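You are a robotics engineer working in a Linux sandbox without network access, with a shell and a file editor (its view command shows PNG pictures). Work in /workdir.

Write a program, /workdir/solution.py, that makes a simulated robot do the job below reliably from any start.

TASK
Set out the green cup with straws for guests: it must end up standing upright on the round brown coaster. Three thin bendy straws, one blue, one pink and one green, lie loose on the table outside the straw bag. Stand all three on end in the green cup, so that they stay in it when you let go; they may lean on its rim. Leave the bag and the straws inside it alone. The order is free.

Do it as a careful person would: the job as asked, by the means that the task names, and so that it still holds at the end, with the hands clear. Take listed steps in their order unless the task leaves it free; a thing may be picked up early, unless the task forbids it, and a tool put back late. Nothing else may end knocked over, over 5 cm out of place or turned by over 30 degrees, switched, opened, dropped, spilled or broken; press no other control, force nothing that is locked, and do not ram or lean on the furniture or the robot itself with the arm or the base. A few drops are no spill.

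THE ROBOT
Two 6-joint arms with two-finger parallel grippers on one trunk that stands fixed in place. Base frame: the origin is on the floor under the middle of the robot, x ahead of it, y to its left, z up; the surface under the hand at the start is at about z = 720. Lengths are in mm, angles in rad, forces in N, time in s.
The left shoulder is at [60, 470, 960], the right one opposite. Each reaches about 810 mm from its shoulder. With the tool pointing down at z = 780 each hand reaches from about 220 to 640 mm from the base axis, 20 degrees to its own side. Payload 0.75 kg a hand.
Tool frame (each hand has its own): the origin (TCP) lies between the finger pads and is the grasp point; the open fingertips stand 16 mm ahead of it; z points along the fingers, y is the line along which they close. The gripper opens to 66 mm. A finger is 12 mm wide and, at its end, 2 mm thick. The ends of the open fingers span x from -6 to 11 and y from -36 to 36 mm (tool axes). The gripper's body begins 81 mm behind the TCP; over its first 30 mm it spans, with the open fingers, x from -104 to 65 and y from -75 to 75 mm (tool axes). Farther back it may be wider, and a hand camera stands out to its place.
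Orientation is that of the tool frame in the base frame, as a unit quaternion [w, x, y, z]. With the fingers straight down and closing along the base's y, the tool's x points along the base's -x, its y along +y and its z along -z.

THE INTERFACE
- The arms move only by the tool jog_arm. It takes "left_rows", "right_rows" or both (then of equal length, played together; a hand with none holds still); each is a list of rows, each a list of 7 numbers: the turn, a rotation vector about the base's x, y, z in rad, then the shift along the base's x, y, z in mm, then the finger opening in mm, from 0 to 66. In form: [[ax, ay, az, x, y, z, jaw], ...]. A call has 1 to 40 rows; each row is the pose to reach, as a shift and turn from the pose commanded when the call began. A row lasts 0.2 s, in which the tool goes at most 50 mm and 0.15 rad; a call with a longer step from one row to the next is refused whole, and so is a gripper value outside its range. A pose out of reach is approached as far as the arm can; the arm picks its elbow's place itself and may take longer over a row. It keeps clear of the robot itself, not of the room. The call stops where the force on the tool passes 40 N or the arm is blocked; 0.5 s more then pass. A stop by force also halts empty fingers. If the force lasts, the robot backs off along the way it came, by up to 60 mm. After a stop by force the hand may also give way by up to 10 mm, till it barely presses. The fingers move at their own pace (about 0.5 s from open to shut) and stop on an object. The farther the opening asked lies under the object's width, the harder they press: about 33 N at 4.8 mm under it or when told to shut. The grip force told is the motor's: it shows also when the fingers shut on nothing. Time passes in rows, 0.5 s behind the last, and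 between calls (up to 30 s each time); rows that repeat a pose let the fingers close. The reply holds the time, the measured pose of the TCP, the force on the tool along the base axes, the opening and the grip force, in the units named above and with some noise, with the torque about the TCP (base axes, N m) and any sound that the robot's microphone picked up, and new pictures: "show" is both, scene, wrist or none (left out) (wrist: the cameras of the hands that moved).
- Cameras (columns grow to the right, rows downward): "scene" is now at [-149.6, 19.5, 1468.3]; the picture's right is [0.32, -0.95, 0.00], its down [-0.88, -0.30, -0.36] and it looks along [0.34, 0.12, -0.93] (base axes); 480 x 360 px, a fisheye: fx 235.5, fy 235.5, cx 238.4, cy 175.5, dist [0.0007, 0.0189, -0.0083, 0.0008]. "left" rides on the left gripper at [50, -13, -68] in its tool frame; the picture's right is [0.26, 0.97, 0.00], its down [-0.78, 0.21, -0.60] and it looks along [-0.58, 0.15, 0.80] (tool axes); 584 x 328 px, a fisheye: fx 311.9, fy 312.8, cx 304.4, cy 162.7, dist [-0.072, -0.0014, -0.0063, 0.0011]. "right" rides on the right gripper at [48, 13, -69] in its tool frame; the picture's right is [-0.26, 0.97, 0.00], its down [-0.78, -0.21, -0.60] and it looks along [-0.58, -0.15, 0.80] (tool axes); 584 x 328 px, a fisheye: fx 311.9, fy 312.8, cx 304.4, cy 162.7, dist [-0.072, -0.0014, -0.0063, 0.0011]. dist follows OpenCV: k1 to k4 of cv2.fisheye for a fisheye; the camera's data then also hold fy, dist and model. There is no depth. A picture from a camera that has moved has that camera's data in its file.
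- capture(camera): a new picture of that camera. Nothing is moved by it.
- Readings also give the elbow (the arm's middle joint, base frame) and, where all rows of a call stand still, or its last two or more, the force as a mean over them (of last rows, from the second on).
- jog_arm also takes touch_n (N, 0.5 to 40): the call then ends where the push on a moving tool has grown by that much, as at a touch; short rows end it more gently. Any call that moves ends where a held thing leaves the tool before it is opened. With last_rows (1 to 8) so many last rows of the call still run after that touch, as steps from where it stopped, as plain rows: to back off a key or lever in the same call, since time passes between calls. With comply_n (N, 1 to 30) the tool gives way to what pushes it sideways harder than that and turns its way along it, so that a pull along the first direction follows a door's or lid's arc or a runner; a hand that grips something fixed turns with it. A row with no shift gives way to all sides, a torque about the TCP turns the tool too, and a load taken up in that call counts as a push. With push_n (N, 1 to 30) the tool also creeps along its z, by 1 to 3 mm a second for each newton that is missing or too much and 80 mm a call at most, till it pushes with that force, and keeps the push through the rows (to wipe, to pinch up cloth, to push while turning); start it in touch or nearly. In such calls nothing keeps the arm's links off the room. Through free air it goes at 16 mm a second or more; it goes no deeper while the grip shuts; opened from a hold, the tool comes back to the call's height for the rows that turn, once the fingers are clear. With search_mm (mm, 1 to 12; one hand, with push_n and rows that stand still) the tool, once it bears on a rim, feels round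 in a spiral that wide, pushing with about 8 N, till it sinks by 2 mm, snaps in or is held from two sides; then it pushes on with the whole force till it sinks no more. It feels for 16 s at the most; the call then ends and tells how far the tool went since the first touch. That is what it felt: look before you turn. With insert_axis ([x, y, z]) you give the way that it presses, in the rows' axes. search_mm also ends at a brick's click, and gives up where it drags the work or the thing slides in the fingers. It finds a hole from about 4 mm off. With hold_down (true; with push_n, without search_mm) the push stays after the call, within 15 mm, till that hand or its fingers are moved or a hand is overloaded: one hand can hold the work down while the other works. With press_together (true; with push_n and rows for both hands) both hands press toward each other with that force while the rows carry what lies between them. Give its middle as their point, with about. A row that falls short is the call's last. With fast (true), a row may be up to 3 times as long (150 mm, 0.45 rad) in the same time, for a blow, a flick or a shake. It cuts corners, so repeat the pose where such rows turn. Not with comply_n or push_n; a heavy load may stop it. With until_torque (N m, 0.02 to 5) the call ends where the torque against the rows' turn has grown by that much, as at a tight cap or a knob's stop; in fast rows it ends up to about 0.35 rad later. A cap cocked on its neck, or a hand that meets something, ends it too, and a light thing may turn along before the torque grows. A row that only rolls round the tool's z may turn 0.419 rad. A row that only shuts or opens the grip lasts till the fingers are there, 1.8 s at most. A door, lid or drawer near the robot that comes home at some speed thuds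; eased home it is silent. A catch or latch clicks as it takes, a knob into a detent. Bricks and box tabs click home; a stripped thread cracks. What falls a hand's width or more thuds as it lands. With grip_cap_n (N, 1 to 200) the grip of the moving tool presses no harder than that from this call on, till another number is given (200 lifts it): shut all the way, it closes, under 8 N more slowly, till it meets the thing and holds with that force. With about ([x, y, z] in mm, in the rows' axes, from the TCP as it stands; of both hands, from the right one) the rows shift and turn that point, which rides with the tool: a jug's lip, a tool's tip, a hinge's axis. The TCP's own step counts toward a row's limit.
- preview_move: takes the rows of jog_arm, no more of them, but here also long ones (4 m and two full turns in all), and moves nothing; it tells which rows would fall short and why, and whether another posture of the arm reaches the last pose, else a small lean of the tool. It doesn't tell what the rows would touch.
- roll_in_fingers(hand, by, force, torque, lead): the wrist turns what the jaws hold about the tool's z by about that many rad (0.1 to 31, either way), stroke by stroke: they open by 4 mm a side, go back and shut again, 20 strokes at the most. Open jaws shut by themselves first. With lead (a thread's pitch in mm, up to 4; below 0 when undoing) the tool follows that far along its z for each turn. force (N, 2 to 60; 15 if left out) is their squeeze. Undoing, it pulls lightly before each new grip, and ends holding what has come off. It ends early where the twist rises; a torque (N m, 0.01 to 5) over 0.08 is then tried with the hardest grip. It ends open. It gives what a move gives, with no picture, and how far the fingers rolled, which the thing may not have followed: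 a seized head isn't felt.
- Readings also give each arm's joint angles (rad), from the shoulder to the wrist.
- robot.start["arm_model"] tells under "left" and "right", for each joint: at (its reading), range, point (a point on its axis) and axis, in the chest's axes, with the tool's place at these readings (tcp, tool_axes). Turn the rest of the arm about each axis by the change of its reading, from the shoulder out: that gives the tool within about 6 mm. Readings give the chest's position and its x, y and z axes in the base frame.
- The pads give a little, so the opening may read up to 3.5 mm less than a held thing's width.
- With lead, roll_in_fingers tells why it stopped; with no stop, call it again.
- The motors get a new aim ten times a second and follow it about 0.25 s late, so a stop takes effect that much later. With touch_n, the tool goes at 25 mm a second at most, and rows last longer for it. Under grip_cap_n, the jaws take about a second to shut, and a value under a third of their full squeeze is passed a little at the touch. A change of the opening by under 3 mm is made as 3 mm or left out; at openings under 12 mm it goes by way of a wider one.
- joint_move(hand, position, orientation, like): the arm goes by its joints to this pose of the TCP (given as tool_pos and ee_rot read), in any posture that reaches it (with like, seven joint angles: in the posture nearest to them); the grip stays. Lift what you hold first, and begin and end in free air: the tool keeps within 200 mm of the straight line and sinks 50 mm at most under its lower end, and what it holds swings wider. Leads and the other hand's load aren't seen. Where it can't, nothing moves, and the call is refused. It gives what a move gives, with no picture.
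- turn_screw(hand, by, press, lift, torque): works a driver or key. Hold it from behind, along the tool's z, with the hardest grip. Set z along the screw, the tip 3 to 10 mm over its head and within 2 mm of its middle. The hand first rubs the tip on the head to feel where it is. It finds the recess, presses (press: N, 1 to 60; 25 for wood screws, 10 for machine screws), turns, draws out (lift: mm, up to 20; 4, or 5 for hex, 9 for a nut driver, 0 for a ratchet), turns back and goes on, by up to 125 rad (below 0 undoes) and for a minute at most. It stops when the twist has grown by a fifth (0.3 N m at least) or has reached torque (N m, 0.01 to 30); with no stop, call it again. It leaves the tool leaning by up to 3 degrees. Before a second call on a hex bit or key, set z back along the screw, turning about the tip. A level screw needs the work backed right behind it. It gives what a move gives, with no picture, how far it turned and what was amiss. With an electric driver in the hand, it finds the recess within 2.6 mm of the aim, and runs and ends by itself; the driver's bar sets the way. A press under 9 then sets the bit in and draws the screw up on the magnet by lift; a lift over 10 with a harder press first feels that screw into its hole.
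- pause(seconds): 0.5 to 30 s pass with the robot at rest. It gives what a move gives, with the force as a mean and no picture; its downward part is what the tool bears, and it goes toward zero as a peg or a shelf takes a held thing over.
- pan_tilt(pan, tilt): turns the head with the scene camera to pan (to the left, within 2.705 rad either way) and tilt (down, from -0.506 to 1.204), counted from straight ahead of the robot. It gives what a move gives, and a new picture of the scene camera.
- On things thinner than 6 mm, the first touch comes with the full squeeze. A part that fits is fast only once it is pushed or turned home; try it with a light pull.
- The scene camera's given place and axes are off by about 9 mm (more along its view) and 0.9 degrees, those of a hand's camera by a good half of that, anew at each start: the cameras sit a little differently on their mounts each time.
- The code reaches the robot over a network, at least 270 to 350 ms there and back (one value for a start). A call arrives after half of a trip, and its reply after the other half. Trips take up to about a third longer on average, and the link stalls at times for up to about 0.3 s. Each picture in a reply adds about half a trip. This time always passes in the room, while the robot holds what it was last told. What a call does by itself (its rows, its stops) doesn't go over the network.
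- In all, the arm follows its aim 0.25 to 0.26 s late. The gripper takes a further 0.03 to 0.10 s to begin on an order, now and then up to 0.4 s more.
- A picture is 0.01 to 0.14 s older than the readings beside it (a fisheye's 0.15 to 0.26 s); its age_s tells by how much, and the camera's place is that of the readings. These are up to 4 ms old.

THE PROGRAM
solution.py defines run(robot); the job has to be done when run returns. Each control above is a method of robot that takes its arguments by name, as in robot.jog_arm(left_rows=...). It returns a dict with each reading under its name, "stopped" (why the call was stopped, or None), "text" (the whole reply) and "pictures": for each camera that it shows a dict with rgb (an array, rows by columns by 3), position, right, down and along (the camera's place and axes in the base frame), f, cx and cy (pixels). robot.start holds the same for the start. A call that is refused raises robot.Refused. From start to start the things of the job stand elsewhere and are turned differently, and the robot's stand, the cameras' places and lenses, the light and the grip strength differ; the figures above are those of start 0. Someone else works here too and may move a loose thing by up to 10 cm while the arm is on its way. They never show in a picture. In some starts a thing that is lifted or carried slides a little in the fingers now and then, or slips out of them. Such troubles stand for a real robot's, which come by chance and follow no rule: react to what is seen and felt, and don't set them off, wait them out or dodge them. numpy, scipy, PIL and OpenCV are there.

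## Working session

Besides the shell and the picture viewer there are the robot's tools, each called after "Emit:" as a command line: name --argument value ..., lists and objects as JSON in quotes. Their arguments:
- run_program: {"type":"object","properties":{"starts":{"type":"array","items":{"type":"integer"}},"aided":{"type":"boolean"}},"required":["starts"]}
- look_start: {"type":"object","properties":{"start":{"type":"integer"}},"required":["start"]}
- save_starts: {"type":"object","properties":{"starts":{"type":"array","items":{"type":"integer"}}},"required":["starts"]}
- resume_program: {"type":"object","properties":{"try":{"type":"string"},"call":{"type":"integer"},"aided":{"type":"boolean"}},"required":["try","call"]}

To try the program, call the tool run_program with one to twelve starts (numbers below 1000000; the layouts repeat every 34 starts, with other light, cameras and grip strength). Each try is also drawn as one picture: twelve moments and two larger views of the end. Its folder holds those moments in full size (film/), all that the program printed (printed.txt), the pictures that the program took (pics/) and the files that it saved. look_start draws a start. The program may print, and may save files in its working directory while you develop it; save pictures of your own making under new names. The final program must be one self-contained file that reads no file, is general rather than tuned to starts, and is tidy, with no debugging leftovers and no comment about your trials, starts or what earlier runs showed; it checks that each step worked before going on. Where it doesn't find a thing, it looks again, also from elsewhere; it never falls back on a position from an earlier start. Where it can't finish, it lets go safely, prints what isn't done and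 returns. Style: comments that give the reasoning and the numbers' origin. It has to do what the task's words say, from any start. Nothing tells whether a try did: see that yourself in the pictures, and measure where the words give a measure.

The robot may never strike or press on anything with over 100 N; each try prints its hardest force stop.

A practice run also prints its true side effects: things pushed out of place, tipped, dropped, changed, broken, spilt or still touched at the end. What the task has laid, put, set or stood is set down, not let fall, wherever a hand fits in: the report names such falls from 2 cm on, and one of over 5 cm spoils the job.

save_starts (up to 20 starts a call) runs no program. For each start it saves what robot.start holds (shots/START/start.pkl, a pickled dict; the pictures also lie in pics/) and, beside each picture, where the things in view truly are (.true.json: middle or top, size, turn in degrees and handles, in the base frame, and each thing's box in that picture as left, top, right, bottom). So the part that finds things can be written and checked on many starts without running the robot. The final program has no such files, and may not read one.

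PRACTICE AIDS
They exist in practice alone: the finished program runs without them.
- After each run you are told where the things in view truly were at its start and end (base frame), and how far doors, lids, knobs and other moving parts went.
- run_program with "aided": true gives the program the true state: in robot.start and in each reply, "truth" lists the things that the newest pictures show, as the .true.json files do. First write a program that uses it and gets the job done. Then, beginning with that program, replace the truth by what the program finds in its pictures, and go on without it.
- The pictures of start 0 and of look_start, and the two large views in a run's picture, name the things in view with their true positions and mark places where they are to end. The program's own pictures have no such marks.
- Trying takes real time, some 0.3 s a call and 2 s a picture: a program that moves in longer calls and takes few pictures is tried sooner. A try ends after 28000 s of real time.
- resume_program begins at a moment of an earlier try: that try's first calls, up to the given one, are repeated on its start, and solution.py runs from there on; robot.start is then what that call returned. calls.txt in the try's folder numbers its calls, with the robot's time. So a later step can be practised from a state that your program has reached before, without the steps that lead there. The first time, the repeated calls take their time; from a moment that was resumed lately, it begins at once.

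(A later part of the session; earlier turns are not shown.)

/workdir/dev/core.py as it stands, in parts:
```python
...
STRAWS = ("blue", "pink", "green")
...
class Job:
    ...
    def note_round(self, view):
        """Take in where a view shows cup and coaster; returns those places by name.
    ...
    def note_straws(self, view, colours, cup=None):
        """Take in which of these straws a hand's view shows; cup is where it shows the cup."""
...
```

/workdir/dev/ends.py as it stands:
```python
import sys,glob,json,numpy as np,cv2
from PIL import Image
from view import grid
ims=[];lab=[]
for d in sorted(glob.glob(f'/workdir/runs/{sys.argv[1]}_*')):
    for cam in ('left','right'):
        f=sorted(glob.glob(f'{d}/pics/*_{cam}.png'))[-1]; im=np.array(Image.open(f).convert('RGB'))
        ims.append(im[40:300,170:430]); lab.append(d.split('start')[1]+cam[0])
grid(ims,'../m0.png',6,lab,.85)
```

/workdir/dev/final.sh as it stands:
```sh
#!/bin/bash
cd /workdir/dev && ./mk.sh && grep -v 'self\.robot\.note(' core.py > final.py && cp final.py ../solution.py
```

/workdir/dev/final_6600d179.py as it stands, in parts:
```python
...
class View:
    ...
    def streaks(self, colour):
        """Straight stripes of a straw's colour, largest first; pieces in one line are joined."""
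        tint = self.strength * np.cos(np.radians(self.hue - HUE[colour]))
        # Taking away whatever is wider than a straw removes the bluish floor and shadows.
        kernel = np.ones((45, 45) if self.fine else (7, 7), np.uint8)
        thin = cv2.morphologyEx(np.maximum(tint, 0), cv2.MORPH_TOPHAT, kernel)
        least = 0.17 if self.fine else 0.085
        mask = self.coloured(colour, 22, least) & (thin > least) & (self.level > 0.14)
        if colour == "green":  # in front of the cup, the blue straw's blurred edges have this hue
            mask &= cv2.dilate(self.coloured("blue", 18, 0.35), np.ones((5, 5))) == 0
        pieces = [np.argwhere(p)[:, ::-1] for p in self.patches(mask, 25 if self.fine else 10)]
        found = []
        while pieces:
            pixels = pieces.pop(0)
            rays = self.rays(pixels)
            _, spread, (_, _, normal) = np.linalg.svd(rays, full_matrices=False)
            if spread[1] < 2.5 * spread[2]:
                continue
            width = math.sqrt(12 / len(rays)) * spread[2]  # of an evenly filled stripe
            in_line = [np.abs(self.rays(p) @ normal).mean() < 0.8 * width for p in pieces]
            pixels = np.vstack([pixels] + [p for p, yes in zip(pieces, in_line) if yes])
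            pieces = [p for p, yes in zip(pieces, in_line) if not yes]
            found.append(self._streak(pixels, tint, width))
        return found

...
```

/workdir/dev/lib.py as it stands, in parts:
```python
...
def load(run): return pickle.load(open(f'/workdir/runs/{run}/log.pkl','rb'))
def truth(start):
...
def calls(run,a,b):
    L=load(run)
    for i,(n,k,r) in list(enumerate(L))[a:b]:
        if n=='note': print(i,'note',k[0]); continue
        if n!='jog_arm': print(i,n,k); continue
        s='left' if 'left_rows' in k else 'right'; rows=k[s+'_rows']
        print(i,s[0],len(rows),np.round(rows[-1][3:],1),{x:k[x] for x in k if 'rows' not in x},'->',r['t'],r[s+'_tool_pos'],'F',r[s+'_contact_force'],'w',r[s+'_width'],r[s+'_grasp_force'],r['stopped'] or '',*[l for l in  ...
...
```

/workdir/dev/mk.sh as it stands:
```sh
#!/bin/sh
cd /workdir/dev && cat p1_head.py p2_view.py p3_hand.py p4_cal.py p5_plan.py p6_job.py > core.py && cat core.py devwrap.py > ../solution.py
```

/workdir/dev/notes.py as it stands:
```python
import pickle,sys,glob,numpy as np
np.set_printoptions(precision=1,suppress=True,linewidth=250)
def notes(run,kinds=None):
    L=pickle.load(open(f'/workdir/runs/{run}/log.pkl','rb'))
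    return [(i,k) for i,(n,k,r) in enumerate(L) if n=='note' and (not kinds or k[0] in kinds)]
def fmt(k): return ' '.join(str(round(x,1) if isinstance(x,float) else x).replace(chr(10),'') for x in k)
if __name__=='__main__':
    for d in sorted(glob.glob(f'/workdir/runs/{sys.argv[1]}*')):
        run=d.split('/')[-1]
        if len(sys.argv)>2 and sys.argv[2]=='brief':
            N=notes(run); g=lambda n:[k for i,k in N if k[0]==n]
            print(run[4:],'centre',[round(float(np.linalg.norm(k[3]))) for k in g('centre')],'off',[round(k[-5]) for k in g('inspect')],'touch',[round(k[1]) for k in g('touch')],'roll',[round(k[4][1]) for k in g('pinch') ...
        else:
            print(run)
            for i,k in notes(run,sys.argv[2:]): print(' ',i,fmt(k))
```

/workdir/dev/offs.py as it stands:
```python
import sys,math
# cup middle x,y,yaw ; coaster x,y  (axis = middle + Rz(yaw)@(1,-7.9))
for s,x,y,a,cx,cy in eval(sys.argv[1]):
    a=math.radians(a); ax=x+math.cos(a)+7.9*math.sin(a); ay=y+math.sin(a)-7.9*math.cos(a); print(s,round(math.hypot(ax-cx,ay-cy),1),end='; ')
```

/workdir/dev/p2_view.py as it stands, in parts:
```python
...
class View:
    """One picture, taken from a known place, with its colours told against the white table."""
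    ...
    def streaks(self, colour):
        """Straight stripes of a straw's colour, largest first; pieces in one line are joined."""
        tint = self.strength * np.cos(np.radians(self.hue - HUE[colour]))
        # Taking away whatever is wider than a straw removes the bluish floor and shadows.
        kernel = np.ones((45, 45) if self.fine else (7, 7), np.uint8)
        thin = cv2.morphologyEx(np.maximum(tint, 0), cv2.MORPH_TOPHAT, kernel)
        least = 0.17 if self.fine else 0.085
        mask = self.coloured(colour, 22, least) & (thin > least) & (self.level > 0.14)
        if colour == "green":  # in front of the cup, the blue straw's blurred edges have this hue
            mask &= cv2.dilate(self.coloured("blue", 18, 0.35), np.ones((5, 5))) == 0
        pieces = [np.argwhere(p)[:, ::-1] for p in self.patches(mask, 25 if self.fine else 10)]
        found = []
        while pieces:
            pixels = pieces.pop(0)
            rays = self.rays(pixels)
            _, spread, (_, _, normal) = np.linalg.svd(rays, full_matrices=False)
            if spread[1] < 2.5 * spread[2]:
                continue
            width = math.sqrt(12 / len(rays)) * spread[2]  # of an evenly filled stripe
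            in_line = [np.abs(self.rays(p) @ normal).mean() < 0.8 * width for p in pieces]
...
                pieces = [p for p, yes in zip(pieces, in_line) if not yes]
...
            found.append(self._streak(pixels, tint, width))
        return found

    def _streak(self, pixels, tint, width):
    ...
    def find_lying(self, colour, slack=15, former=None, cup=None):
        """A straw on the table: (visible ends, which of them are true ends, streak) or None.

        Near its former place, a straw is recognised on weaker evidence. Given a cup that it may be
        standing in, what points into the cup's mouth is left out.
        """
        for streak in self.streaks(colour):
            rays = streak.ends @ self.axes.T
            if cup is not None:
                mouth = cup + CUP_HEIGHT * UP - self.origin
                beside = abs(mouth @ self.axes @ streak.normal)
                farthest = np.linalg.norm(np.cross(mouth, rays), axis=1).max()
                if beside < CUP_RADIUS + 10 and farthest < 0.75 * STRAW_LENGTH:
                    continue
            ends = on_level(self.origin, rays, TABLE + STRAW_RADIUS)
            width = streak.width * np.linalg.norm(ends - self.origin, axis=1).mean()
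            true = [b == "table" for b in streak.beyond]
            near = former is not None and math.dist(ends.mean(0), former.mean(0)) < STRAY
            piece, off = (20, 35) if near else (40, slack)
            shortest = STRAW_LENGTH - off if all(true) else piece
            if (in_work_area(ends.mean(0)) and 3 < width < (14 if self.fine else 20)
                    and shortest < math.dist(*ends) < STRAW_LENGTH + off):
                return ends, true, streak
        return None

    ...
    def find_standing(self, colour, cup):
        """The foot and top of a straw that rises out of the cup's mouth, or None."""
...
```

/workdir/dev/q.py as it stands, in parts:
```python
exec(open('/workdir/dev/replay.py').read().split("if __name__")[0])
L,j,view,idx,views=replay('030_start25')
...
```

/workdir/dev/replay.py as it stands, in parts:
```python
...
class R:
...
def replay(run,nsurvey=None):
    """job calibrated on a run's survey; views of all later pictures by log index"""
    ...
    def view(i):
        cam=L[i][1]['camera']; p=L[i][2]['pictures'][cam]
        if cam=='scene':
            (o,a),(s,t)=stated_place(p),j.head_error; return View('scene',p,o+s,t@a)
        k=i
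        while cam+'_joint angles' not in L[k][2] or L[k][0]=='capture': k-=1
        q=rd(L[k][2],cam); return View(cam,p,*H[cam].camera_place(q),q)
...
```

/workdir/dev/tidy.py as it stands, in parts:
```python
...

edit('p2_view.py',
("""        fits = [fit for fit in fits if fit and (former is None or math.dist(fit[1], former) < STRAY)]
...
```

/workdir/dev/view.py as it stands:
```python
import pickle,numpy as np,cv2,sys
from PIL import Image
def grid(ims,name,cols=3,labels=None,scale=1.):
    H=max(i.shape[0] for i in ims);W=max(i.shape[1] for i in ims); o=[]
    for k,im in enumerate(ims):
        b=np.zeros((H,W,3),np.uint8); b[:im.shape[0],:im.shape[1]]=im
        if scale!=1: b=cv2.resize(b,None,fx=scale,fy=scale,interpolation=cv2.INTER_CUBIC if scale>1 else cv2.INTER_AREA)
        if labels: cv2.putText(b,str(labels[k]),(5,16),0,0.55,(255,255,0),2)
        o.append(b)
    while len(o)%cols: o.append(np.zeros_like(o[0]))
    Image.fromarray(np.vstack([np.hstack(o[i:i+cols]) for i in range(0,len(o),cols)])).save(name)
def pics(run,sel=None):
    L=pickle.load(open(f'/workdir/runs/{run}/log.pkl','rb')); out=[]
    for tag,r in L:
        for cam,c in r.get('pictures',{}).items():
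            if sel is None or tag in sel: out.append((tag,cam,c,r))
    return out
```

```bash
cd /workdir; md5sum solution.py; cd dev; grep -n "in_line" -B6 -A4 p2_view.py; python3 - <<'E'
s=open('p2_view.py').read()
old='''            pixels = np.vstack([pixels] + [p for p, yes in zip(pieces, in_line) if yes])
            pieces = [p for p, yes in zip(pieces, in_line) if not yes]
            found.append(self._streak(pixels, tint, width))
'''
new='''            if any(in_line):
                joined = np.vstack([pixels] + [p for p, yes in zip(pieces, in_line) if yes])
                pieces = [p for p, yes in zip(pieces, in_line) if not yes]
                found.append(self._streak(joined, tint, width))
            # The piece also counts by itself: what is in line with it may be a thing far behind.
            found.append(self._streak(pixels, tint, width))
'''
assert s.count(old)==1
open('p2_view.py','w').write(s.replace(old,new))
E
cat p1_head.py p2_view.py p3_hand.py p4_cal.py p5_plan.py p6_job.py > core.py
cat > t_join.py <<'E'
import sys,os,importlib.util
runs=sys.argv[1:]
__name__='x'
exec(open('/workdir/dev/replay.py').read())
sp=importlib.util.spec_from_file_location('oldm','/workdir/dev/final_6600d179.py'); oldm=importlib.util.module_from_spec(sp); sp.loader.exec_module(oldm)
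NEW,OLD=View.streaks,oldm.View.streaks
for run in runs:
    try: L,j,view,idx,views=replay(run)
    except Exception as e: print(run,'skip',repr(e)[:60]); continue
    T=truth(int(run.split('start')[1])); former={}
    for v in views: j.note_straws(v,STRAWS,j.note_round(v).get('cup'))
    former=dict(j.lying); n=0
    for i in idx:
        v=view(i)
        if not v.fine: continue
        cup=j.note_round(v).get('cup')
        for c in STRAWS:
            res=[]
            for f in (OLD,NEW):
                st=f(v,c); v.streaks=lambda colour,st=st:st
                res.append((v.find_lying(c,cup=j.cup if cup is None else cup),v.find_lying(c,former=former.get(c)),None if cup is None else v.find_standing(c,cup)))
            del v.streaks; n+=1
            for kind,a,b in zip(('lying','lying-near','standing'),*res):
                if (a is None)!=(b is None) or (a is not None and np.abs(np.array(a[0])-np.array(b[0])).max()>1):
                    s=''
                    if kind!='standing' and b is not None:
                        off=min(max(np.linalg.norm(np.cross(e-m,d)) for e in b[0]) for m,d in T['straws'])
                        s='off true line %.0f len %.0f %s'%(off,math.dist(*b[0]),b[1])
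                    print(run,i,v.camera,c,kind,'old',a is not None,'new',b is not None,s,flush=True)
    print(run,'checked',n,flush=True)
E
nproc; ls ../runs/03[3-8]*/log.pkl ../runs/041*/log.pkl | xargs -n1 dirname | xargs -n1 basename > runs.txt; wc -l runs.txt
OMP_NUM_THREADS=1 timeout 540 xargs -a runs.txt -n1 -P $(nproc) python3 t_join.py > join.txt 2>&1; grep -c checked join.txt; awk '/checked/{s+=$3}END{print s}' join.txt; grep -v checked join.txt | head -80
```

```text
6600d179ae7aafde1056c4184bd0f1ee  solution.py
191-            pixels = pieces.pop(0)
192-            rays = self.rays(pixels)
193-            _, spread, (_, _, normal) = np.linalg.svd(rays, full_matrices=False)
194-            if spread[1] < 2.5 * spread[2]:
195-                continue
196-            width = math.sqrt(12 / len(rays)) * spread[2]  # of an evenly filled stripe
197:            in_line = [np.abs(self.rays(p) @ normal).mean() < 0.8 * width for p in pieces]
198:            pixels = np.vstack([pixels] + [p for p, yes in zip(pieces, in_line) if yes])
199:            pieces = [p for p, yes in zip(pieces, in_line) if not yes]
200-            found.append(self._streak(pixels, tint, width))
201-        return found
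202-
203-    def _streak(self, pixels, tint, width):
2
19 runs.txt
19
1506
038_start29 296 left pink lying-near old False new True off true line 168 len 148 [False, False]
038_start32 87 right pink lying old False new True off true line 2 len 88 [True, False]
038_start32 87 right pink lying-near old False new True off true line 2 len 88 [True, False]
038_start32 106 right pink lying old False new True off true line 2 len 56 [True, False]
038_start32 106 right pink lying-near old False new True off true line 2 len 56 [True, False]
038_start32 156 right pink lying old False new True off true line 3 len 66 [True, False]
038_start32 156 right pink lying-near old False new True off true line 3 len 66 [True, False]
038_start32 192 right pink lying old False new True off true line 3 len 45 [True, False]
038_start32 192 right pink lying-near old False new True off true line 3 len 45 [True, False]
038_start32 209 right pink lying old False new True off true line 2 len 64 [True, False]
038_start32 209 right pink lying-near old False new True off true line 2 len 64 [True, False]
038_start32 314 right pink lying old False new True off true line 3 len 50 [True, False]
038_start32 314 right pink lying-near old False new True off true line 3 len 50 [True, False]
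041_start718 221 right green lying old False new True off true line 3 len 202 [True, True]
041_start718 221 right green lying-near old False new True off true line 3 len 202 [True, True]
```

```bash
cd /workdir/dev; python3 notes.py 038_start29 | awk '$1>255 && $1<320' | cut -c1-160; python3 - <<'E'
exec(open('lib.py').read())
L=load('038_start29'); M=load('038_start32')
grid([L[296][2]['pictures']['left']['rgb'],M[87][2]['pictures']['right']['rgb']],'../m0.png',2,['29: 296','32: 87'],1.)
E
```

```text
  268 rim r [-8.5 -0.9] [1.8 2.7] [-0.4 -1.1  0.1]
  278 down 5.2 [2.  1.7 2.4]
  284 centre True True [ -3.9 -13.2]
  293 down 4.2 [ 2.9 -0.3  4.7]
  297 centre True True [-5.9  1.7]
  305 down 3.6 [0.7 1.  4.4]
```

View /workdir/m0.png

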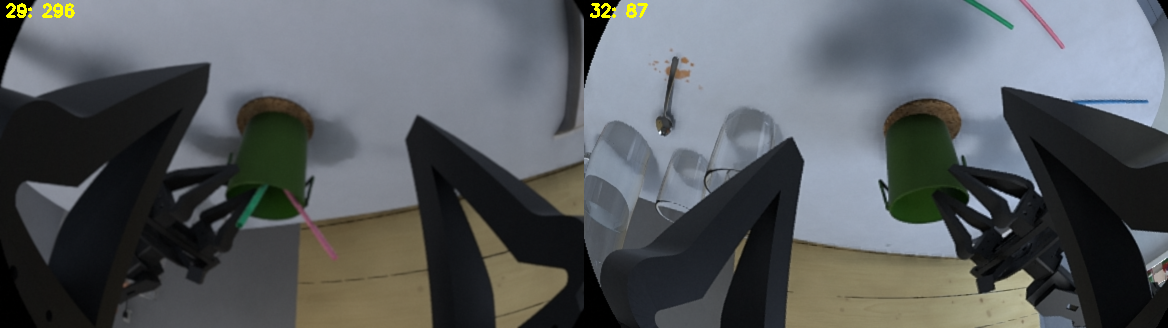

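```bash
cd /workdir/dev; ./final.sh; cd ..; md5sum solution.py; diff dev/final_6600d179.py solution.py; python3 -c "import ast;ast.parse(open('solution.py').read());print('ok')"; awk 'length>100' solution.py | wc -l; grep -n "pickle\|open(\|robot.note\|truth" solution.py | grep -v "travel_open"
```

```text
e8298536b1de7c98353fb6d2c76c115c  solution.py
329,330c329,333
<             pixels = np.vstack([pixels] + [p for p, yes in zip(pieces, in_line) if yes])
<             pieces = [p for p, yes in zip(pieces, in_line) if not yes]
---
>             if any(in_line):
>                 joined = np.vstack([pixels] + [p for p, yes in zip(pieces, in_line) if yes])
>                 pieces = [p for p, yes in zip(pieces, in_line) if not yes]
>                 found.append(self._streak(joined, tint, width))
>             # The piece also counts by itself: what is in line with it may be a thing far behind.
ok
0
```

Emit:
run_program --starts '[1072,1107,1142,1177,1212,1247,1282,1319,1354,1390,1427,1432]'

```text
start 1072: the program ran to its end; ended at 497 s after 243 calls; force stops 0; side effects: none; picture: runs/044_start1072/film.png
truly, at the start (base frame, mm): green straw cup middle [688.0, 179.0, 772.0], turned -116.0 degrees; coaster middle [492.0, 47.0, 723.0], turned 144.0 degrees; short bendy straw middle [330.0, 234.0, 723.0], turned 128.0 degrees; short bendy straw middle [234.0, -12.0, 723.0], turned -104.0 degrees; short bendy straw middle [350.0, -40.0, 723.0], turned -90.0 degrees; near loop of the green cup middle [665.0, 226.0, 793.0], turned to 0.0 degrees (shut 0.0, open 160.0); straw bag middle [705.0, 482.0, 731.0]; tumbler middle [600.0, -150.0, 766.0], turned -90.0 degrees
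truly, at the end (base frame, mm): green straw cup middle [499.0, 40.0, 778.0], turned -142.0 degrees; coaster middle [492.0, 47.0, 723.0], turned 144.0 degrees; short bendy straw middle [492.0, 22.0, 810.0], turned 89.0 degrees; green cup top [494.0, 45.0, 730.0], turned -142.0 degrees; short bendy straw middle [505.0, 60.0, 817.0], turned -157.0 degrees; short bendy straw middle [518.0, 41.0, 811.0], turned -170.0 degrees; lid middle [630.0, -650.0, 951.0], turned -90.0 degrees; sponge middle [570.0, -520.0, 736.0]; lid middle [720.0, -560.0, 998.0], turned -90.0 degrees; juice carton middle [630.0, -650.0, 836.0], turned -90.0 degrees
truly, parts that move: near loop of the green cup turns from 0 (shut) to 160 (open) degrees: 0 at the start, 0 to 2 on the way, 2 at the end; far loop of the green cup turns from 0 (shut) to 160 (open) degrees: 0 at the start, 0 to 0.4 on the way, 0.4 at the end
Done.

start 1107: the program ran to its end; ended at 620 s after 293 calls; force stops 0; side effects: none; picture: runs/044_start1107/film.png
truly, at the start (base frame, mm): green straw cup middle [395.0, 181.0, 772.0], turned 82.0 degrees; coaster middle [465.0, -100.0, 723.0], turned 43.0 degrees; short bendy straw middle [235.0, 202.0, 723.0], turned -54.0 degrees; green cup top [403.0, 181.0, 724.0], turned 82.0 degrees; short bendy straw middle [232.0, -118.0, 723.0], turned 70.0 degrees; short bendy straw middle [278.0, -190.0, 723.0], turned -90.0 degrees; far loop of the green cup middle [374.0, 218.0, 793.0], turned to 0.0 degrees (shut 0.0, open 160.0); tumbler middle [528.0, -300.0, 766.0], turned -90.0 degrees
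truly, at the end (base frame, mm): green straw cup middle [471.0, -102.0, 778.0], turned -151.0 degrees; coaster middle [465.0, -100.0, 723.0], turned 44.0 degrees; short bendy straw middle [473.0, -69.0, 813.0], turned 45.0 degrees; green cup top [467.0, -96.0, 730.0], turned -151.0 degrees; short bendy straw middle [491.0, -105.0, 812.0], turned 8.0 degrees; short bendy straw middle [474.0, -118.0, 810.0], turned 107.0 degrees; teaspoon middle [508.0, -420.0, 727.0], turned -10.0 degrees; tumbler middle [528.0, -300.0, 766.0], turned -90.0 degrees; far loop of the green cup middle [455.0, -142.0, 799.0], turned to 2.5 degrees (shut 0.0, open 160.0); water jug middle [628.0, -550.0, 825.0], turned -110.0 degrees; sponge middle [498.0, -670.0, 736.0]; tumbler middle [643.0, -390.0, 766.0], turned -90.0 degrees
truly, parts that move: far loop of the green cup turns from 0 (shut) to 160 (open) degrees: 0 at the start, 0 to 2.7 on the way, 2.5 at the end; near loop of the green cup turns from 0 (shut) to 160 (open) degrees: 0 at the start, 0 to 1.7 on the way, 1.7 at the end
Setback: row 23 steps farther than a row can; nothing moved
Done.

start 1142: the program ran to its end; ended at 518 s after 251 calls; force stops 0; side effects: none; picture: runs/044_start1142/film.png
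truly, at the start (base frame, mm): green straw cup middle [520.0, 122.0, 772.0], turned 15.0 degrees; coaster middle [457.0, -94.0, 723.0], turned -101.0 degrees; short bendy straw middle [308.0, 78.0, 723.0], turned 128.0 degrees; short bendy straw middle [286.0, -141.0, 723.0], turned 82.0 degrees; short bendy straw middle [261.0, -240.0, 723.0], turned -90.0 degrees; near loop of the green cup middle [500.0, 73.0, 793.0], turned to 0.0 degrees (shut 0.0, open 160.0); tumbler middle [511.0, -350.0, 766.0], turned -90.0 degrees; tumbler middle [621.0, -340.0, 766.0], turned -90.0 degrees; teaspoon middle [491.0, -470.0, 727.0], turned -10.0 degrees; tumbler middle [626.0, -440.0, 766.0], turned -90.0 degrees; straw bag middle [654.0, 282.0, 731.0]
truly, at the end (base frame, mm): green straw cup middle [456.0, -85.0, 778.0], turned -2.0 degrees; coaster middle [457.0, -94.0, 723.0], turned -101.0 degrees; short bendy straw middle [465.0, -70.0, 811.0], turned -130.0 degrees; green cup top [457.0, -93.0, 730.0], turned -2.0 degrees; short bendy straw middle [485.0, -96.0, 814.0], turned 10.0 degrees; short bendy straw middle [470.0, -111.0, 810.0], turned 124.0 degrees; tumbler middle [511.0, -350.0, 766.0], turned -90.0 degrees; teaspoon middle [491.0, -470.0, 727.0], turned -10.0 degrees; near loop of the green cup middle [422.0, -126.0, 799.0], turned to 2.9 degrees (shut 0.0, open 160.0); water jug middle [611.0, -600.0, 825.0], turned -110.0 degrees; tumbler middle [626.0, -440.0, 766.0], turned -90.0 degrees; tumbler middle [621.0, -340.0, 766.0], turned -90.0 degrees
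truly, parts that move: near loop of the green cup turns from 0 (shut) to 160 (open) degrees: 0 at the start, 0 to 3.4 on the way, 2.9 at the end; far loop of the green cup turns from 0 (shut) to 160 (open) degrees: 0 at the start, 0 to 5.5 on the way, 4.9 at the end
Done.

start 1177: the program ran to its end; ended at 538 s after 261 calls; force stops 0; side effects: none; picture: runs/044_start1177/film.png
truly, at the start (base frame, mm): green straw cup middle [558.0, -13.0, 772.0], turned 14.0 degrees; coaster middle [580.0, -149.0, 723.0], turned -73.0 degrees; short bendy straw middle [280.0, 4.0, 723.0], turned -1.0 degrees; green cup top [561.0, -20.0, 724.0], turned 14.0 degrees; short bendy straw middle [274.0, -272.0, 723.0], turned -129.0 degrees; short bendy straw middle [439.0, -235.0, 723.0], turned -99.0 degrees; near loop of the green cup middle [537.0, -61.0, 793.0], turned to 0.0 degrees (shut 0.0, open 160.0); tumbler middle [630.0, -350.0, 766.0], turned -90.0 degrees; teaspoon middle [610.0, -470.0, 727.0], turned -10.0 degrees; tumbler middle [740.0, -340.0, 766.0], turned -90.0 degrees; tumbler middle [745.0, -440.0, 766.0], turned -90.0 degrees; water jug middle [731.0, -600.0, 825.0], turned -110.0 degrees
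truly, at the end (base frame, mm): green straw cup middle [574.0, -142.0, 778.0], turned -1.0 degrees; coaster middle [580.0, -149.0, 723.0], turned -73.0 degrees; short bendy straw middle [571.0, -126.0, 811.0], turned 82.0 degrees; short bendy straw middle [597.0, -158.0, 810.0], turned 147.0 degrees; short bendy straw middle [603.0, -143.0, 813.0], turned 51.0 degrees; near loop of the green cup middle [542.0, -184.0, 799.0], turned to 0.6 degrees (shut 0.0, open 160.0); tumbler middle [630.0, -350.0, 766.0], turned -90.0 degrees
truly, parts that move: near loop of the green cup turns from 0 (shut) to 160 (open) degrees: 0 at the start, 0 to 1.1 on the way, 0.6 at the end; far loop of the green cup turns from 0 (shut) to 160 (open) degrees: 0 at the start, 0 to 5.2 on the way, 4.5 at the end
Done.

start 1212: the program ran to its end; ended at 518 s after 248 calls; force stops 0; side effects: none; picture: runs/044_start1212/film.png
truly, at the start (base frame, mm): green straw cup middle [637.0, 153.0, 772.0], turned -90.0 degrees; coaster middle [490.0, -72.0, 723.0], turned 42.0 degrees; short bendy straw middle [361.0, 208.0, 723.0], turned -133.0 degrees; green cup top [629.0, 152.0, 724.0], turned -90.0 degrees; short bendy straw middle [261.0, -191.0, 723.0], turned -77.0 degrees; short bendy straw middle [486.0, -181.0, 723.0], turned 172.0 degrees; near loop of the green cup middle [595.0, 185.0, 793.0], turned to 0.0 degrees (shut 0.0, open 160.0); tumbler middle [637.0, -250.0, 766.0], turned -90.0 degrees; teaspoon middle [617.0, -370.0, 727.0], turned -10.0 degrees; tumbler middle [747.0, -240.0, 766.0], turned -90.0 degrees
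truly, at the end (base frame, mm): green straw cup middle [500.0, -77.0, 778.0], turned -109.0 degrees; coaster middle [490.0, -72.0, 723.0], turned 42.0 degrees; short bendy straw middle [501.0, -49.0, 813.0], turned -142.0 degrees; green cup top [493.0, -75.0, 730.0], turned -109.0 degrees; short bendy straw middle [516.0, -85.0, 813.0], turned -16.0 degrees; short bendy straw middle [516.0, -68.0, 811.0], turned -3.0 degrees
truly, parts that move: near loop of the green cup turns from 0 (shut) to 160 (open) degrees: 0 at the start, 0 to 1 on the way, 1 at the end; far loop of the green cup turns from 0 (shut) to 160 (open) degrees: 0 at the start, 0 to 0.1 on the way, 0 at the end
Done.

start 1247: the program ran to its end; ended at 507 s after 249 calls; force stops 0; side effects: none; picture: runs/044_start1247/film.png
truly, at the start (base frame, mm): green straw cup middle [634.0, 185.0, 772.0], turned 100.0 degrees; coaster middle [545.0, 1.0, 723.0], turned -6.0 degrees; short bendy straw middle [305.0, 254.0, 723.0], turned -73.0 degrees; green cup top [641.0, 187.0, 724.0], turned 100.0 degrees; short bendy straw middle [254.0, -25.0, 723.0], turned 80.0 degrees; short bendy straw middle [463.0, -186.0, 723.0], turned -67.0 degrees; far loop of the green cup middle [602.0, 213.0, 793.0], turned to 0.0 degrees (shut 0.0, open 160.0); straw bag middle [704.0, 382.0, 731.0]; tumbler middle [683.0, -250.0, 766.0], turned -90.0 degrees
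truly, at the end (base frame, mm): green straw cup middle [540.0, -1.0, 778.0], turned 86.0 degrees; coaster middle [545.0, 1.0, 723.0], turned -6.0 degrees; short bendy straw middle [569.0, 10.0, 811.0], turned 41.0 degrees; green cup top [548.0, 0.0, 730.0], turned 86.0 degrees; short bendy straw middle [535.0, -21.0, 811.0], turned -102.0 degrees; short bendy straw middle [559.0, -23.0, 811.0], turned -40.0 degrees
truly, parts that move: far loop of the green cup turns from 0 (shut) to 160 (open) degrees: 0 at the start, 0 to 0 on the way, 0 at the end; near loop of the green cup turns from 0 (shut) to 160 (open) degrees: 0 at the start, 0 to 0.2 on the way, 0.2 at the end
Done.

start 1282: the program ran to its end; ended at 563 s after 263 calls; force stops 0; side effects: none; picture: runs/044_start1282/film.png
truly, at the start (base frame, mm): green straw cup middle [693.0, 284.0, 772.0], turned -178.0 degrees; coaster middle [644.0, 97.0, 723.0], turned 158.0 degrees; short bendy straw middle [277.0, 276.0, 723.0], turned 33.0 degrees; green cup top [692.0, 292.0, 724.0], turned -178.0 degrees; short bendy straw middle [304.0, 85.0, 723.0], turned 166.0 degrees; short bendy straw middle [450.0, -127.0, 723.0], turned -68.0 degrees; far loop of the green cup middle [660.0, 257.0, 793.0], turned to 0.0 degrees (shut 0.0, open 160.0)
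truly, at the end (base frame, mm): green straw cup middle [645.0, 87.0, 778.0], turned 163.0 degrees; coaster middle [644.0, 97.0, 723.0], turned 158.0 degrees; short bendy straw middle [635.0, 121.0, 813.0], turned 77.0 degrees; short bendy straw middle [625.0, 80.0, 811.0], turned 58.0 degrees; short bendy straw middle [626.0, 107.0, 811.0], turned -19.0 degrees
truly, parts that move: far loop of the green cup turns from 0 (shut) to 160 (open) degrees: 0 at the start, 0 to 3 on the way, 2.4 at the end; near loop of the green cup turns from 0 (shut) to 160 (open) degrees: 0 at the start, 0 to 0.9 on the way, 0.9 at the end
Done.

start 1319: the program ran to its end; ended at 501 s after 243 calls; force stops 0; side effects: none; picture: runs/044_start1319/film.png
truly, at the start (base frame, mm): green straw cup middle [669.0, 167.0, 772.0], turned 26.0 degrees; coaster middle [520.0, 18.0, 723.0], turned -74.0 degrees; short bendy straw middle [418.0, 169.0, 723.0], turned 17.0 degrees; short bendy straw middle [260.0, -132.0, 723.0], turned 72.0 degrees; short bendy straw middle [475.0, -166.0, 723.0], turned -138.0 degrees; near loop of the green cup middle [658.0, 116.0, 793.0], turned to 0.0 degrees (shut 0.0, open 160.0); far loop of the green cup middle [688.0, 206.0, 793.0], turned to 0.0 degrees (shut 0.0, open 160.0); straw bag middle [704.0, 332.0, 731.0]; tumbler middle [618.0, -300.0, 766.0], turned -90.0 degrees
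truly, at the end (base frame, mm): green straw cup middle [519.0, 24.0, 778.0], turned -18.0 degrees; coaster middle [520.0, 18.0, 723.0], turned -74.0 degrees; short bendy straw middle [541.0, 27.0, 813.0], turned -167.0 degrees; green cup top [517.0, 17.0, 730.0], turned -18.0 degrees; short bendy straw middle [518.0, -11.0, 813.0], turned -55.0 degrees; short bendy straw middle [511.0, 40.0, 811.0], turned 88.0 degrees; teaspoon middle [598.0, -420.0, 727.0], turned -10.0 degrees; tumbler middle [618.0, -300.0, 766.0], turned -90.0 degrees
truly, parts that move: near loop of the green cup turns from 0 (shut) to 160 (open) degrees: 0 at the start, 0 to 0.6 on the way, 0.5 at the end; far loop of the green cup turns from 0 (shut) to 160 (open) degrees: 0 at the start, 0 to 0 on the way, 0 at the end
Done.

start 1354: the program ran to its end; ended at 638 s after 299 calls; force stops 0; side effects: none; picture: runs/044_start1354/film.png
truly, at the start (base frame, mm): green straw cup middle [616.0, 183.0, 772.0], turned 62.0 degrees; coaster middle [595.0, -109.0, 723.0], turned 90.0 degrees; short bendy straw middle [416.0, 87.0, 723.0], turned -57.0 degrees; green cup top [623.0, 180.0, 724.0], turned 62.0 degrees; short bendy straw middle [365.0, -199.0, 723.0], turned -43.0 degrees; short bendy straw middle [534.0, -299.0, 723.0], turned -49.0 degrees; washing-up liquid middle [450.0, 1178.0, 1092.0], turned 0.0 degrees; spray bottle middle [310.0, 1177.0, 1115.0], turned 0.0 degrees
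truly, at the end (base frame, mm): green straw cup middle [588.0, -101.0, 778.0], turned 21.0 degrees; coaster middle [595.0, -109.0, 723.0], turned 90.0 degrees; short bendy straw middle [577.0, -87.0, 811.0], turned -80.0 degrees; short bendy straw middle [615.0, -100.0, 811.0], turned 176.0 degrees; short bendy straw middle [616.0, -93.0, 813.0], turned 176.0 degrees
truly, parts that move: far loop of the green cup turns from 0 (shut) to 160 (open) degrees: 0 at the start, 0 to 1.6 on the way, 1.4 at the end; near loop of the green cup turns from 0 (shut) to 160 (open) degrees: 0 at the start, 0 to 4 on the way, 2.9 at the end
Done.

start 1390: the program ran to its end; ended at 579 s after 287 calls; force stops 0; side effects: none; picture: runs/044_start1390/film.png
truly, at the start (base frame, mm): green straw cup middle [581.0, 165.0, 772.0], turned 169.0 degrees; coaster middle [502.0, -20.0, 723.0], turned -124.0 degrees; short bendy straw middle [371.0, 122.0, 723.0], turned 145.0 degrees; short bendy straw middle [229.0, -84.0, 723.0], turned 104.0 degrees; short bendy straw middle [283.0, -140.0, 723.0], turned -90.0 degrees; far loop of the green cup middle [543.0, 145.0, 793.0], turned to 0.0 degrees (shut 0.0, open 160.0); tumbler middle [533.0, -250.0, 766.0], turned -90.0 degrees; tumbler middle [643.0, -240.0, 766.0], turned -90.0 degrees; teaspoon middle [513.0, -370.0, 727.0], turned -10.0 degrees; straw bag middle [704.0, 382.0, 731.0]; tumbler middle [648.0, -340.0, 766.0], turned -90.0 degrees; water jug middle [633.0, -500.0, 825.0], turned -110.0 degrees
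truly, at the end (base frame, mm): green straw cup middle [497.0, -27.0, 778.0], turned 130.0 degrees; coaster middle [502.0, -20.0, 723.0], turned -124.0 degrees; short bendy straw middle [503.0, -45.0, 810.0], turned -97.0 degrees; green cup top [502.0, -21.0, 730.0], turned 130.0 degrees; short bendy straw middle [512.0, -34.0, 815.0], turned 138.0 degrees; short bendy straw middle [527.0, -30.0, 812.0], turned -170.0 degrees; teaspoon middle [513.0, -370.0, 727.0], turned -10.0 degrees; tumbler middle [533.0, -250.0, 766.0], turned -90.0 degrees; sponge middle [503.0, -620.0, 736.0]; water jug middle [633.0, -500.0, 825.0], turned -110.0 degrees; lid middle [653.0, -660.0, 998.0], turned -90.0 degrees
truly, parts that move: far loop of the green cup turns from 0 (shut) to 160 (open) degrees: 0 at the start, 0 to 2.1 on the way, 1.4 at the end; near loop of the green cup turns from 0 (shut) to 160 (open) degrees: 0 at the start, 0 to 3.6 on the way, 2.7 at the end
Done.

start 1427: the program ran to its end; ended at 490 s after 248 calls; force stops 0; side effects: none; picture: runs/044_start1427/film.png
truly, at the start (base frame, mm): green straw cup middle [588.0, 116.0, 772.0], turned 176.0 degrees; coaster middle [519.0, -56.0, 723.0], turned 180.0 degrees; short bendy straw middle [237.0, 181.0, 723.0], turned -161.0 degrees; short bendy straw middle [264.0, -224.0, 723.0], turned 78.0 degrees; short bendy straw middle [303.0, -190.0, 723.0], turned -90.0 degrees; straw bag middle [654.0, 332.0, 731.0]; tumbler middle [553.0, -300.0, 766.0], turned -90.0 degrees; tumbler middle [663.0, -290.0, 766.0], turned -90.0 degrees
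truly, at the end (base frame, mm): green straw cup middle [511.0, -62.0, 778.0], turned 132.0 degrees; coaster middle [519.0, -56.0, 723.0], turned 180.0 degrees; short bendy straw middle [528.0, -33.0, 812.0], turned -146.0 degrees; green cup top [516.0, -56.0, 730.0], turned 132.0 degrees; short bendy straw middle [536.0, -58.0, 814.0], turned 14.0 degrees; short bendy straw middle [538.0, -46.0, 811.0], turned 44.0 degrees; tumbler middle [553.0, -300.0, 766.0], turned -90.0 degrees; teaspoon middle [533.0, -420.0, 727.0], turned -10.0 degrees; water jug middle [653.0, -550.0, 825.0], turned -110.0 degrees
truly, parts that move: far loop of the green cup turns from 0 (shut) to 160 (open) degrees: 0 at the start, 0 to 2.6 on the way, 2.6 at the end; near loop of the green cup turns from 0 (shut) to 160 (open) degrees: 0 at the start, 0 to 1.6 on the way, 1.6 at the end
Done.

start 1432: the program ran to its end; ended at 510 s after 247 calls; force stops 0; side effects: none; picture: runs/044_start1432/film.png
truly, at the start (base frame, mm): green straw cup middle [717.0, 252.0, 772.0], turned 77.0 degrees; coaster middle [501.0, 156.0, 723.0], turned 94.0 degrees; short bendy straw middle [293.0, 176.0, 723.0], turned -93.0 degrees; short bendy straw middle [241.0, -8.0, 723.0], turned -100.0 degrees; short bendy straw middle [432.0, -183.0, 723.0], turned 93.0 degrees; far loop of the green cup middle [699.0, 291.0, 793.0], turned to 0.0 degrees (shut 0.0, open 160.0); straw bag middle [654.0, 432.0, 731.0]
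truly, at the end (base frame, mm): green straw cup middle [495.0, 159.0, 778.0], turned 39.0 degrees; coaster middle [501.0, 156.0, 723.0], turned 94.0 degrees; short bendy straw middle [526.0, 149.0, 812.0], turned 140.0 degrees; green cup top [501.0, 154.0, 730.0], turned 39.0 degrees; short bendy straw middle [517.0, 134.0, 815.0], turned 168.0 degrees; short bendy straw middle [501.0, 129.0, 811.0], turned 114.0 degrees; far loop of the green cup middle [504.0, 202.0, 799.0], turned to 3.5 degrees (shut 0.0, open 160.0); near loop of the green cup middle [497.0, 107.0, 799.0], turned to 1.2 degrees (shut 0.0, open 160.0)
truly, parts that move: far loop of the green cup turns from 0 (shut) to 160 (open) degrees: 0 at the start, 0 to 3.5 on the way, 3.5 at the end; near loop of the green cup turns from 0 (shut) to 160 (open) degrees: 0 at the start, 0 to 1.4 on the way, 1.2 at the end
Done.
```

```bash
cd /workdir; md5sum solution.py; cp solution.py dev/final_e8298536.py; cd dev; python3 ends.py 044; python3 offs.py "[(1072,499,40,-142,492,47),(1107,471,-102,-151,465,-100),(1142,456,-85,-2,457,-94),(1177,574,-142,-1,580,-149),(1212,500,-77,-109,490,-72),(1247,540,-1,86,545,1),(1282,645,87,163,644,97),(1319,519,24,-18,520,18),(1354,588,-101,21,595,-109),(1390,497,-27,130,502,-20),(1427,511,-62,132,519,-56),(1432,495,159,39,501,156)]"; echo; cd ..; python3 - <<'E'
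L=[l.split() for l in open('runs/044_start1107/calls.txt')]
p=0;o=[]
for l in L:
    t=float(l[1]); o.append(f"{l[0]}:{l[3][0]}{t-p:.1f}"+(' '.join(l[4:]))); p=t
print(' '.join(o[48:]))
E
cd dev; python3 - <<'E'
from view import *
import glob
fs=sorted(glob.glob('/workdir/runs/044_start1107/pics/*.png'))[17:]
print(len(fs))
grid([np.array(Image.open(f).convert('RGB')) for f in fs],'../m1.png',6,[f.split('/')[-1][:-4] for f in fs],.42)
E
```

```text
e8298536b1de7c98353fb6d2c76c115c  solution.py
1072 1.9; 1107 4.6; 1142 1.1; 1177 5.2; 1212 4.0; 1247 3.3; 1282 3.2; 1319 3.1; 1354 3.4; 1390 1.2; 1427 2.8; 1432 2.5; 
49:c0.4 50:j8.9 51:j2.1 52:c0.3 53:j11.8 54:j1.7 55:p1.4 56:c0.4 57:j1.5 58:j1.4 59:p1.4 60:c0.3 61:j1.6 62:j1.4 63:j1.5 64:j1.5 65:j3.3 66:j1.2 67:j2.9 68:j2.1 69:j1.7 70:j8.7 71:j7.2 72:j2.3 73:j1.6 74:j1.7 75:j1.4 76:j1.5 77:j1.3 78:j2.5 79:j1.5 80:j2.0 81:j3.2 82:p1.3 83:c0.4 84:j3.3 85:j1.7 86:j1.9 87:j1.4 88:j1.5 89:j2.5 90:j1.3 91:j2.0 92:p1.4 93:c0.4 94:j3.1 95:j1.7 96:j1.3 97:j1.4 98:j2.5 99:j1.3 100:j2.0 101:j2.5 102:j8.2 103:j3.7 104:j1.2 105:j1.8 106:p1.3 107:c0.3 108:p1.6 109:c0.4 110:c0.5 111:j7.3 112:j1.9 113:j3.7 114:j1.9 115:p1.3 116:c0.4 117:j1.5 118:j2.5 119:p1.4 120:c0.3 121:j3.0 122:j2.3 123:j2.5 124:j1.6 125:j1.3 126:j1.7 127:j1.7 128:j2.1 129:j1.2 130:j1.3 131:j1.3 132:j1.2 133:j2.7 134:j6.0 135:j1.8 136:j1.9 137:j4.0 138:j1.6 139:p1.4 140:c0.3 141:j4.4 142:j1.3 143:j1.2 144:j1.3 145:j1.2 146:j1.3 147:j2.7 148:j4.1 149:j1.9 150:j1.7 151:j1.5 152:p1.4 153:c0.3 154:p1.6 155:c0.3 156:c0.6 157:j6.9 158:j1.7 159:j3.7 160:j1.7 161:p1.3 162:c0.4 163:j1.4 164:j2.5 165:p1.4 166:c0.3 167:j2.9 168:j2.3 169:j2.5 170:j1.2 171:j2.2 172:j1.6 173:j1.9 174:j1.3 175:j1.3 176:j1.5 177:j2.7 178:j7.4 179:j1.9 180:j3.9 181:j1.7 182:p1.4 183:c0.3 184:j4.4 185:j1.3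 186:j1.3 187:j1.3 188:j1.3 189:j2.6 190:j5.3 191:j1.7 192:j2.2 193:j1.5 194:p1.4 195:c0.4 196:p1.5 197:c0.4 198:c0.5 199:j4.7 200:j2.8 201:p1.3 202:c0.4 203:j1.6 204:j2.5 205:p1.4 206:c0.3 207:j2.9 208:j2.3 209:j1.7 210:j2.5 211:j1.3 212:j1.2 213:j1.1 214:j1.9 215:j1.2 216:j1.3 217:j1.3 218:j1.3 219:j2.6 220:j9.6 221:j8.6 222:j3.0 223:j1.6 224:j1.9 225:j2.7 226:j2.3 227:j1.2 228:j2.7 229:j1.9 230:j2.4 231:j1.9 232:j7.5 233:j2.7 234:j1.3 235:j3.1 236:j1.7 237:j1.6 238:p1.4 239:c0.4 240:p1.5 241:c0.4 242:c0.5 243:j6.7 244:j7.6 245:j2.2 246:p1.4 247:c0.4 248:j1.5 249:j2.4 250:p1.4 251:c0.3 252:j2.7 253:j2.3 254:j1.7 255:j2.4 256:j1.3 257:j1.3 258:j1.2 259:j1.9 260:j1.2 261:j1.3 262:j1.3 263:j1.3 264:j1.2 265:j2.7 266:j8.7 267:j3.1 268:j3.1 269:j3.3 270:p1.4 271:c0.3 272:j4.4 273:j1.2 274:j1.3 275:j1.3 276:j1.3 277:j1.3 278:j1.2 279:j1.3 280:j2.5 281:j5.1 282:j1.9 283:j1.5 284:j1.5 285:p1.4 286:c0.4 287:p1.5 288:c0.4 289:c0.6 290:j4.3 291:j1.9 292:j3.3
31
```

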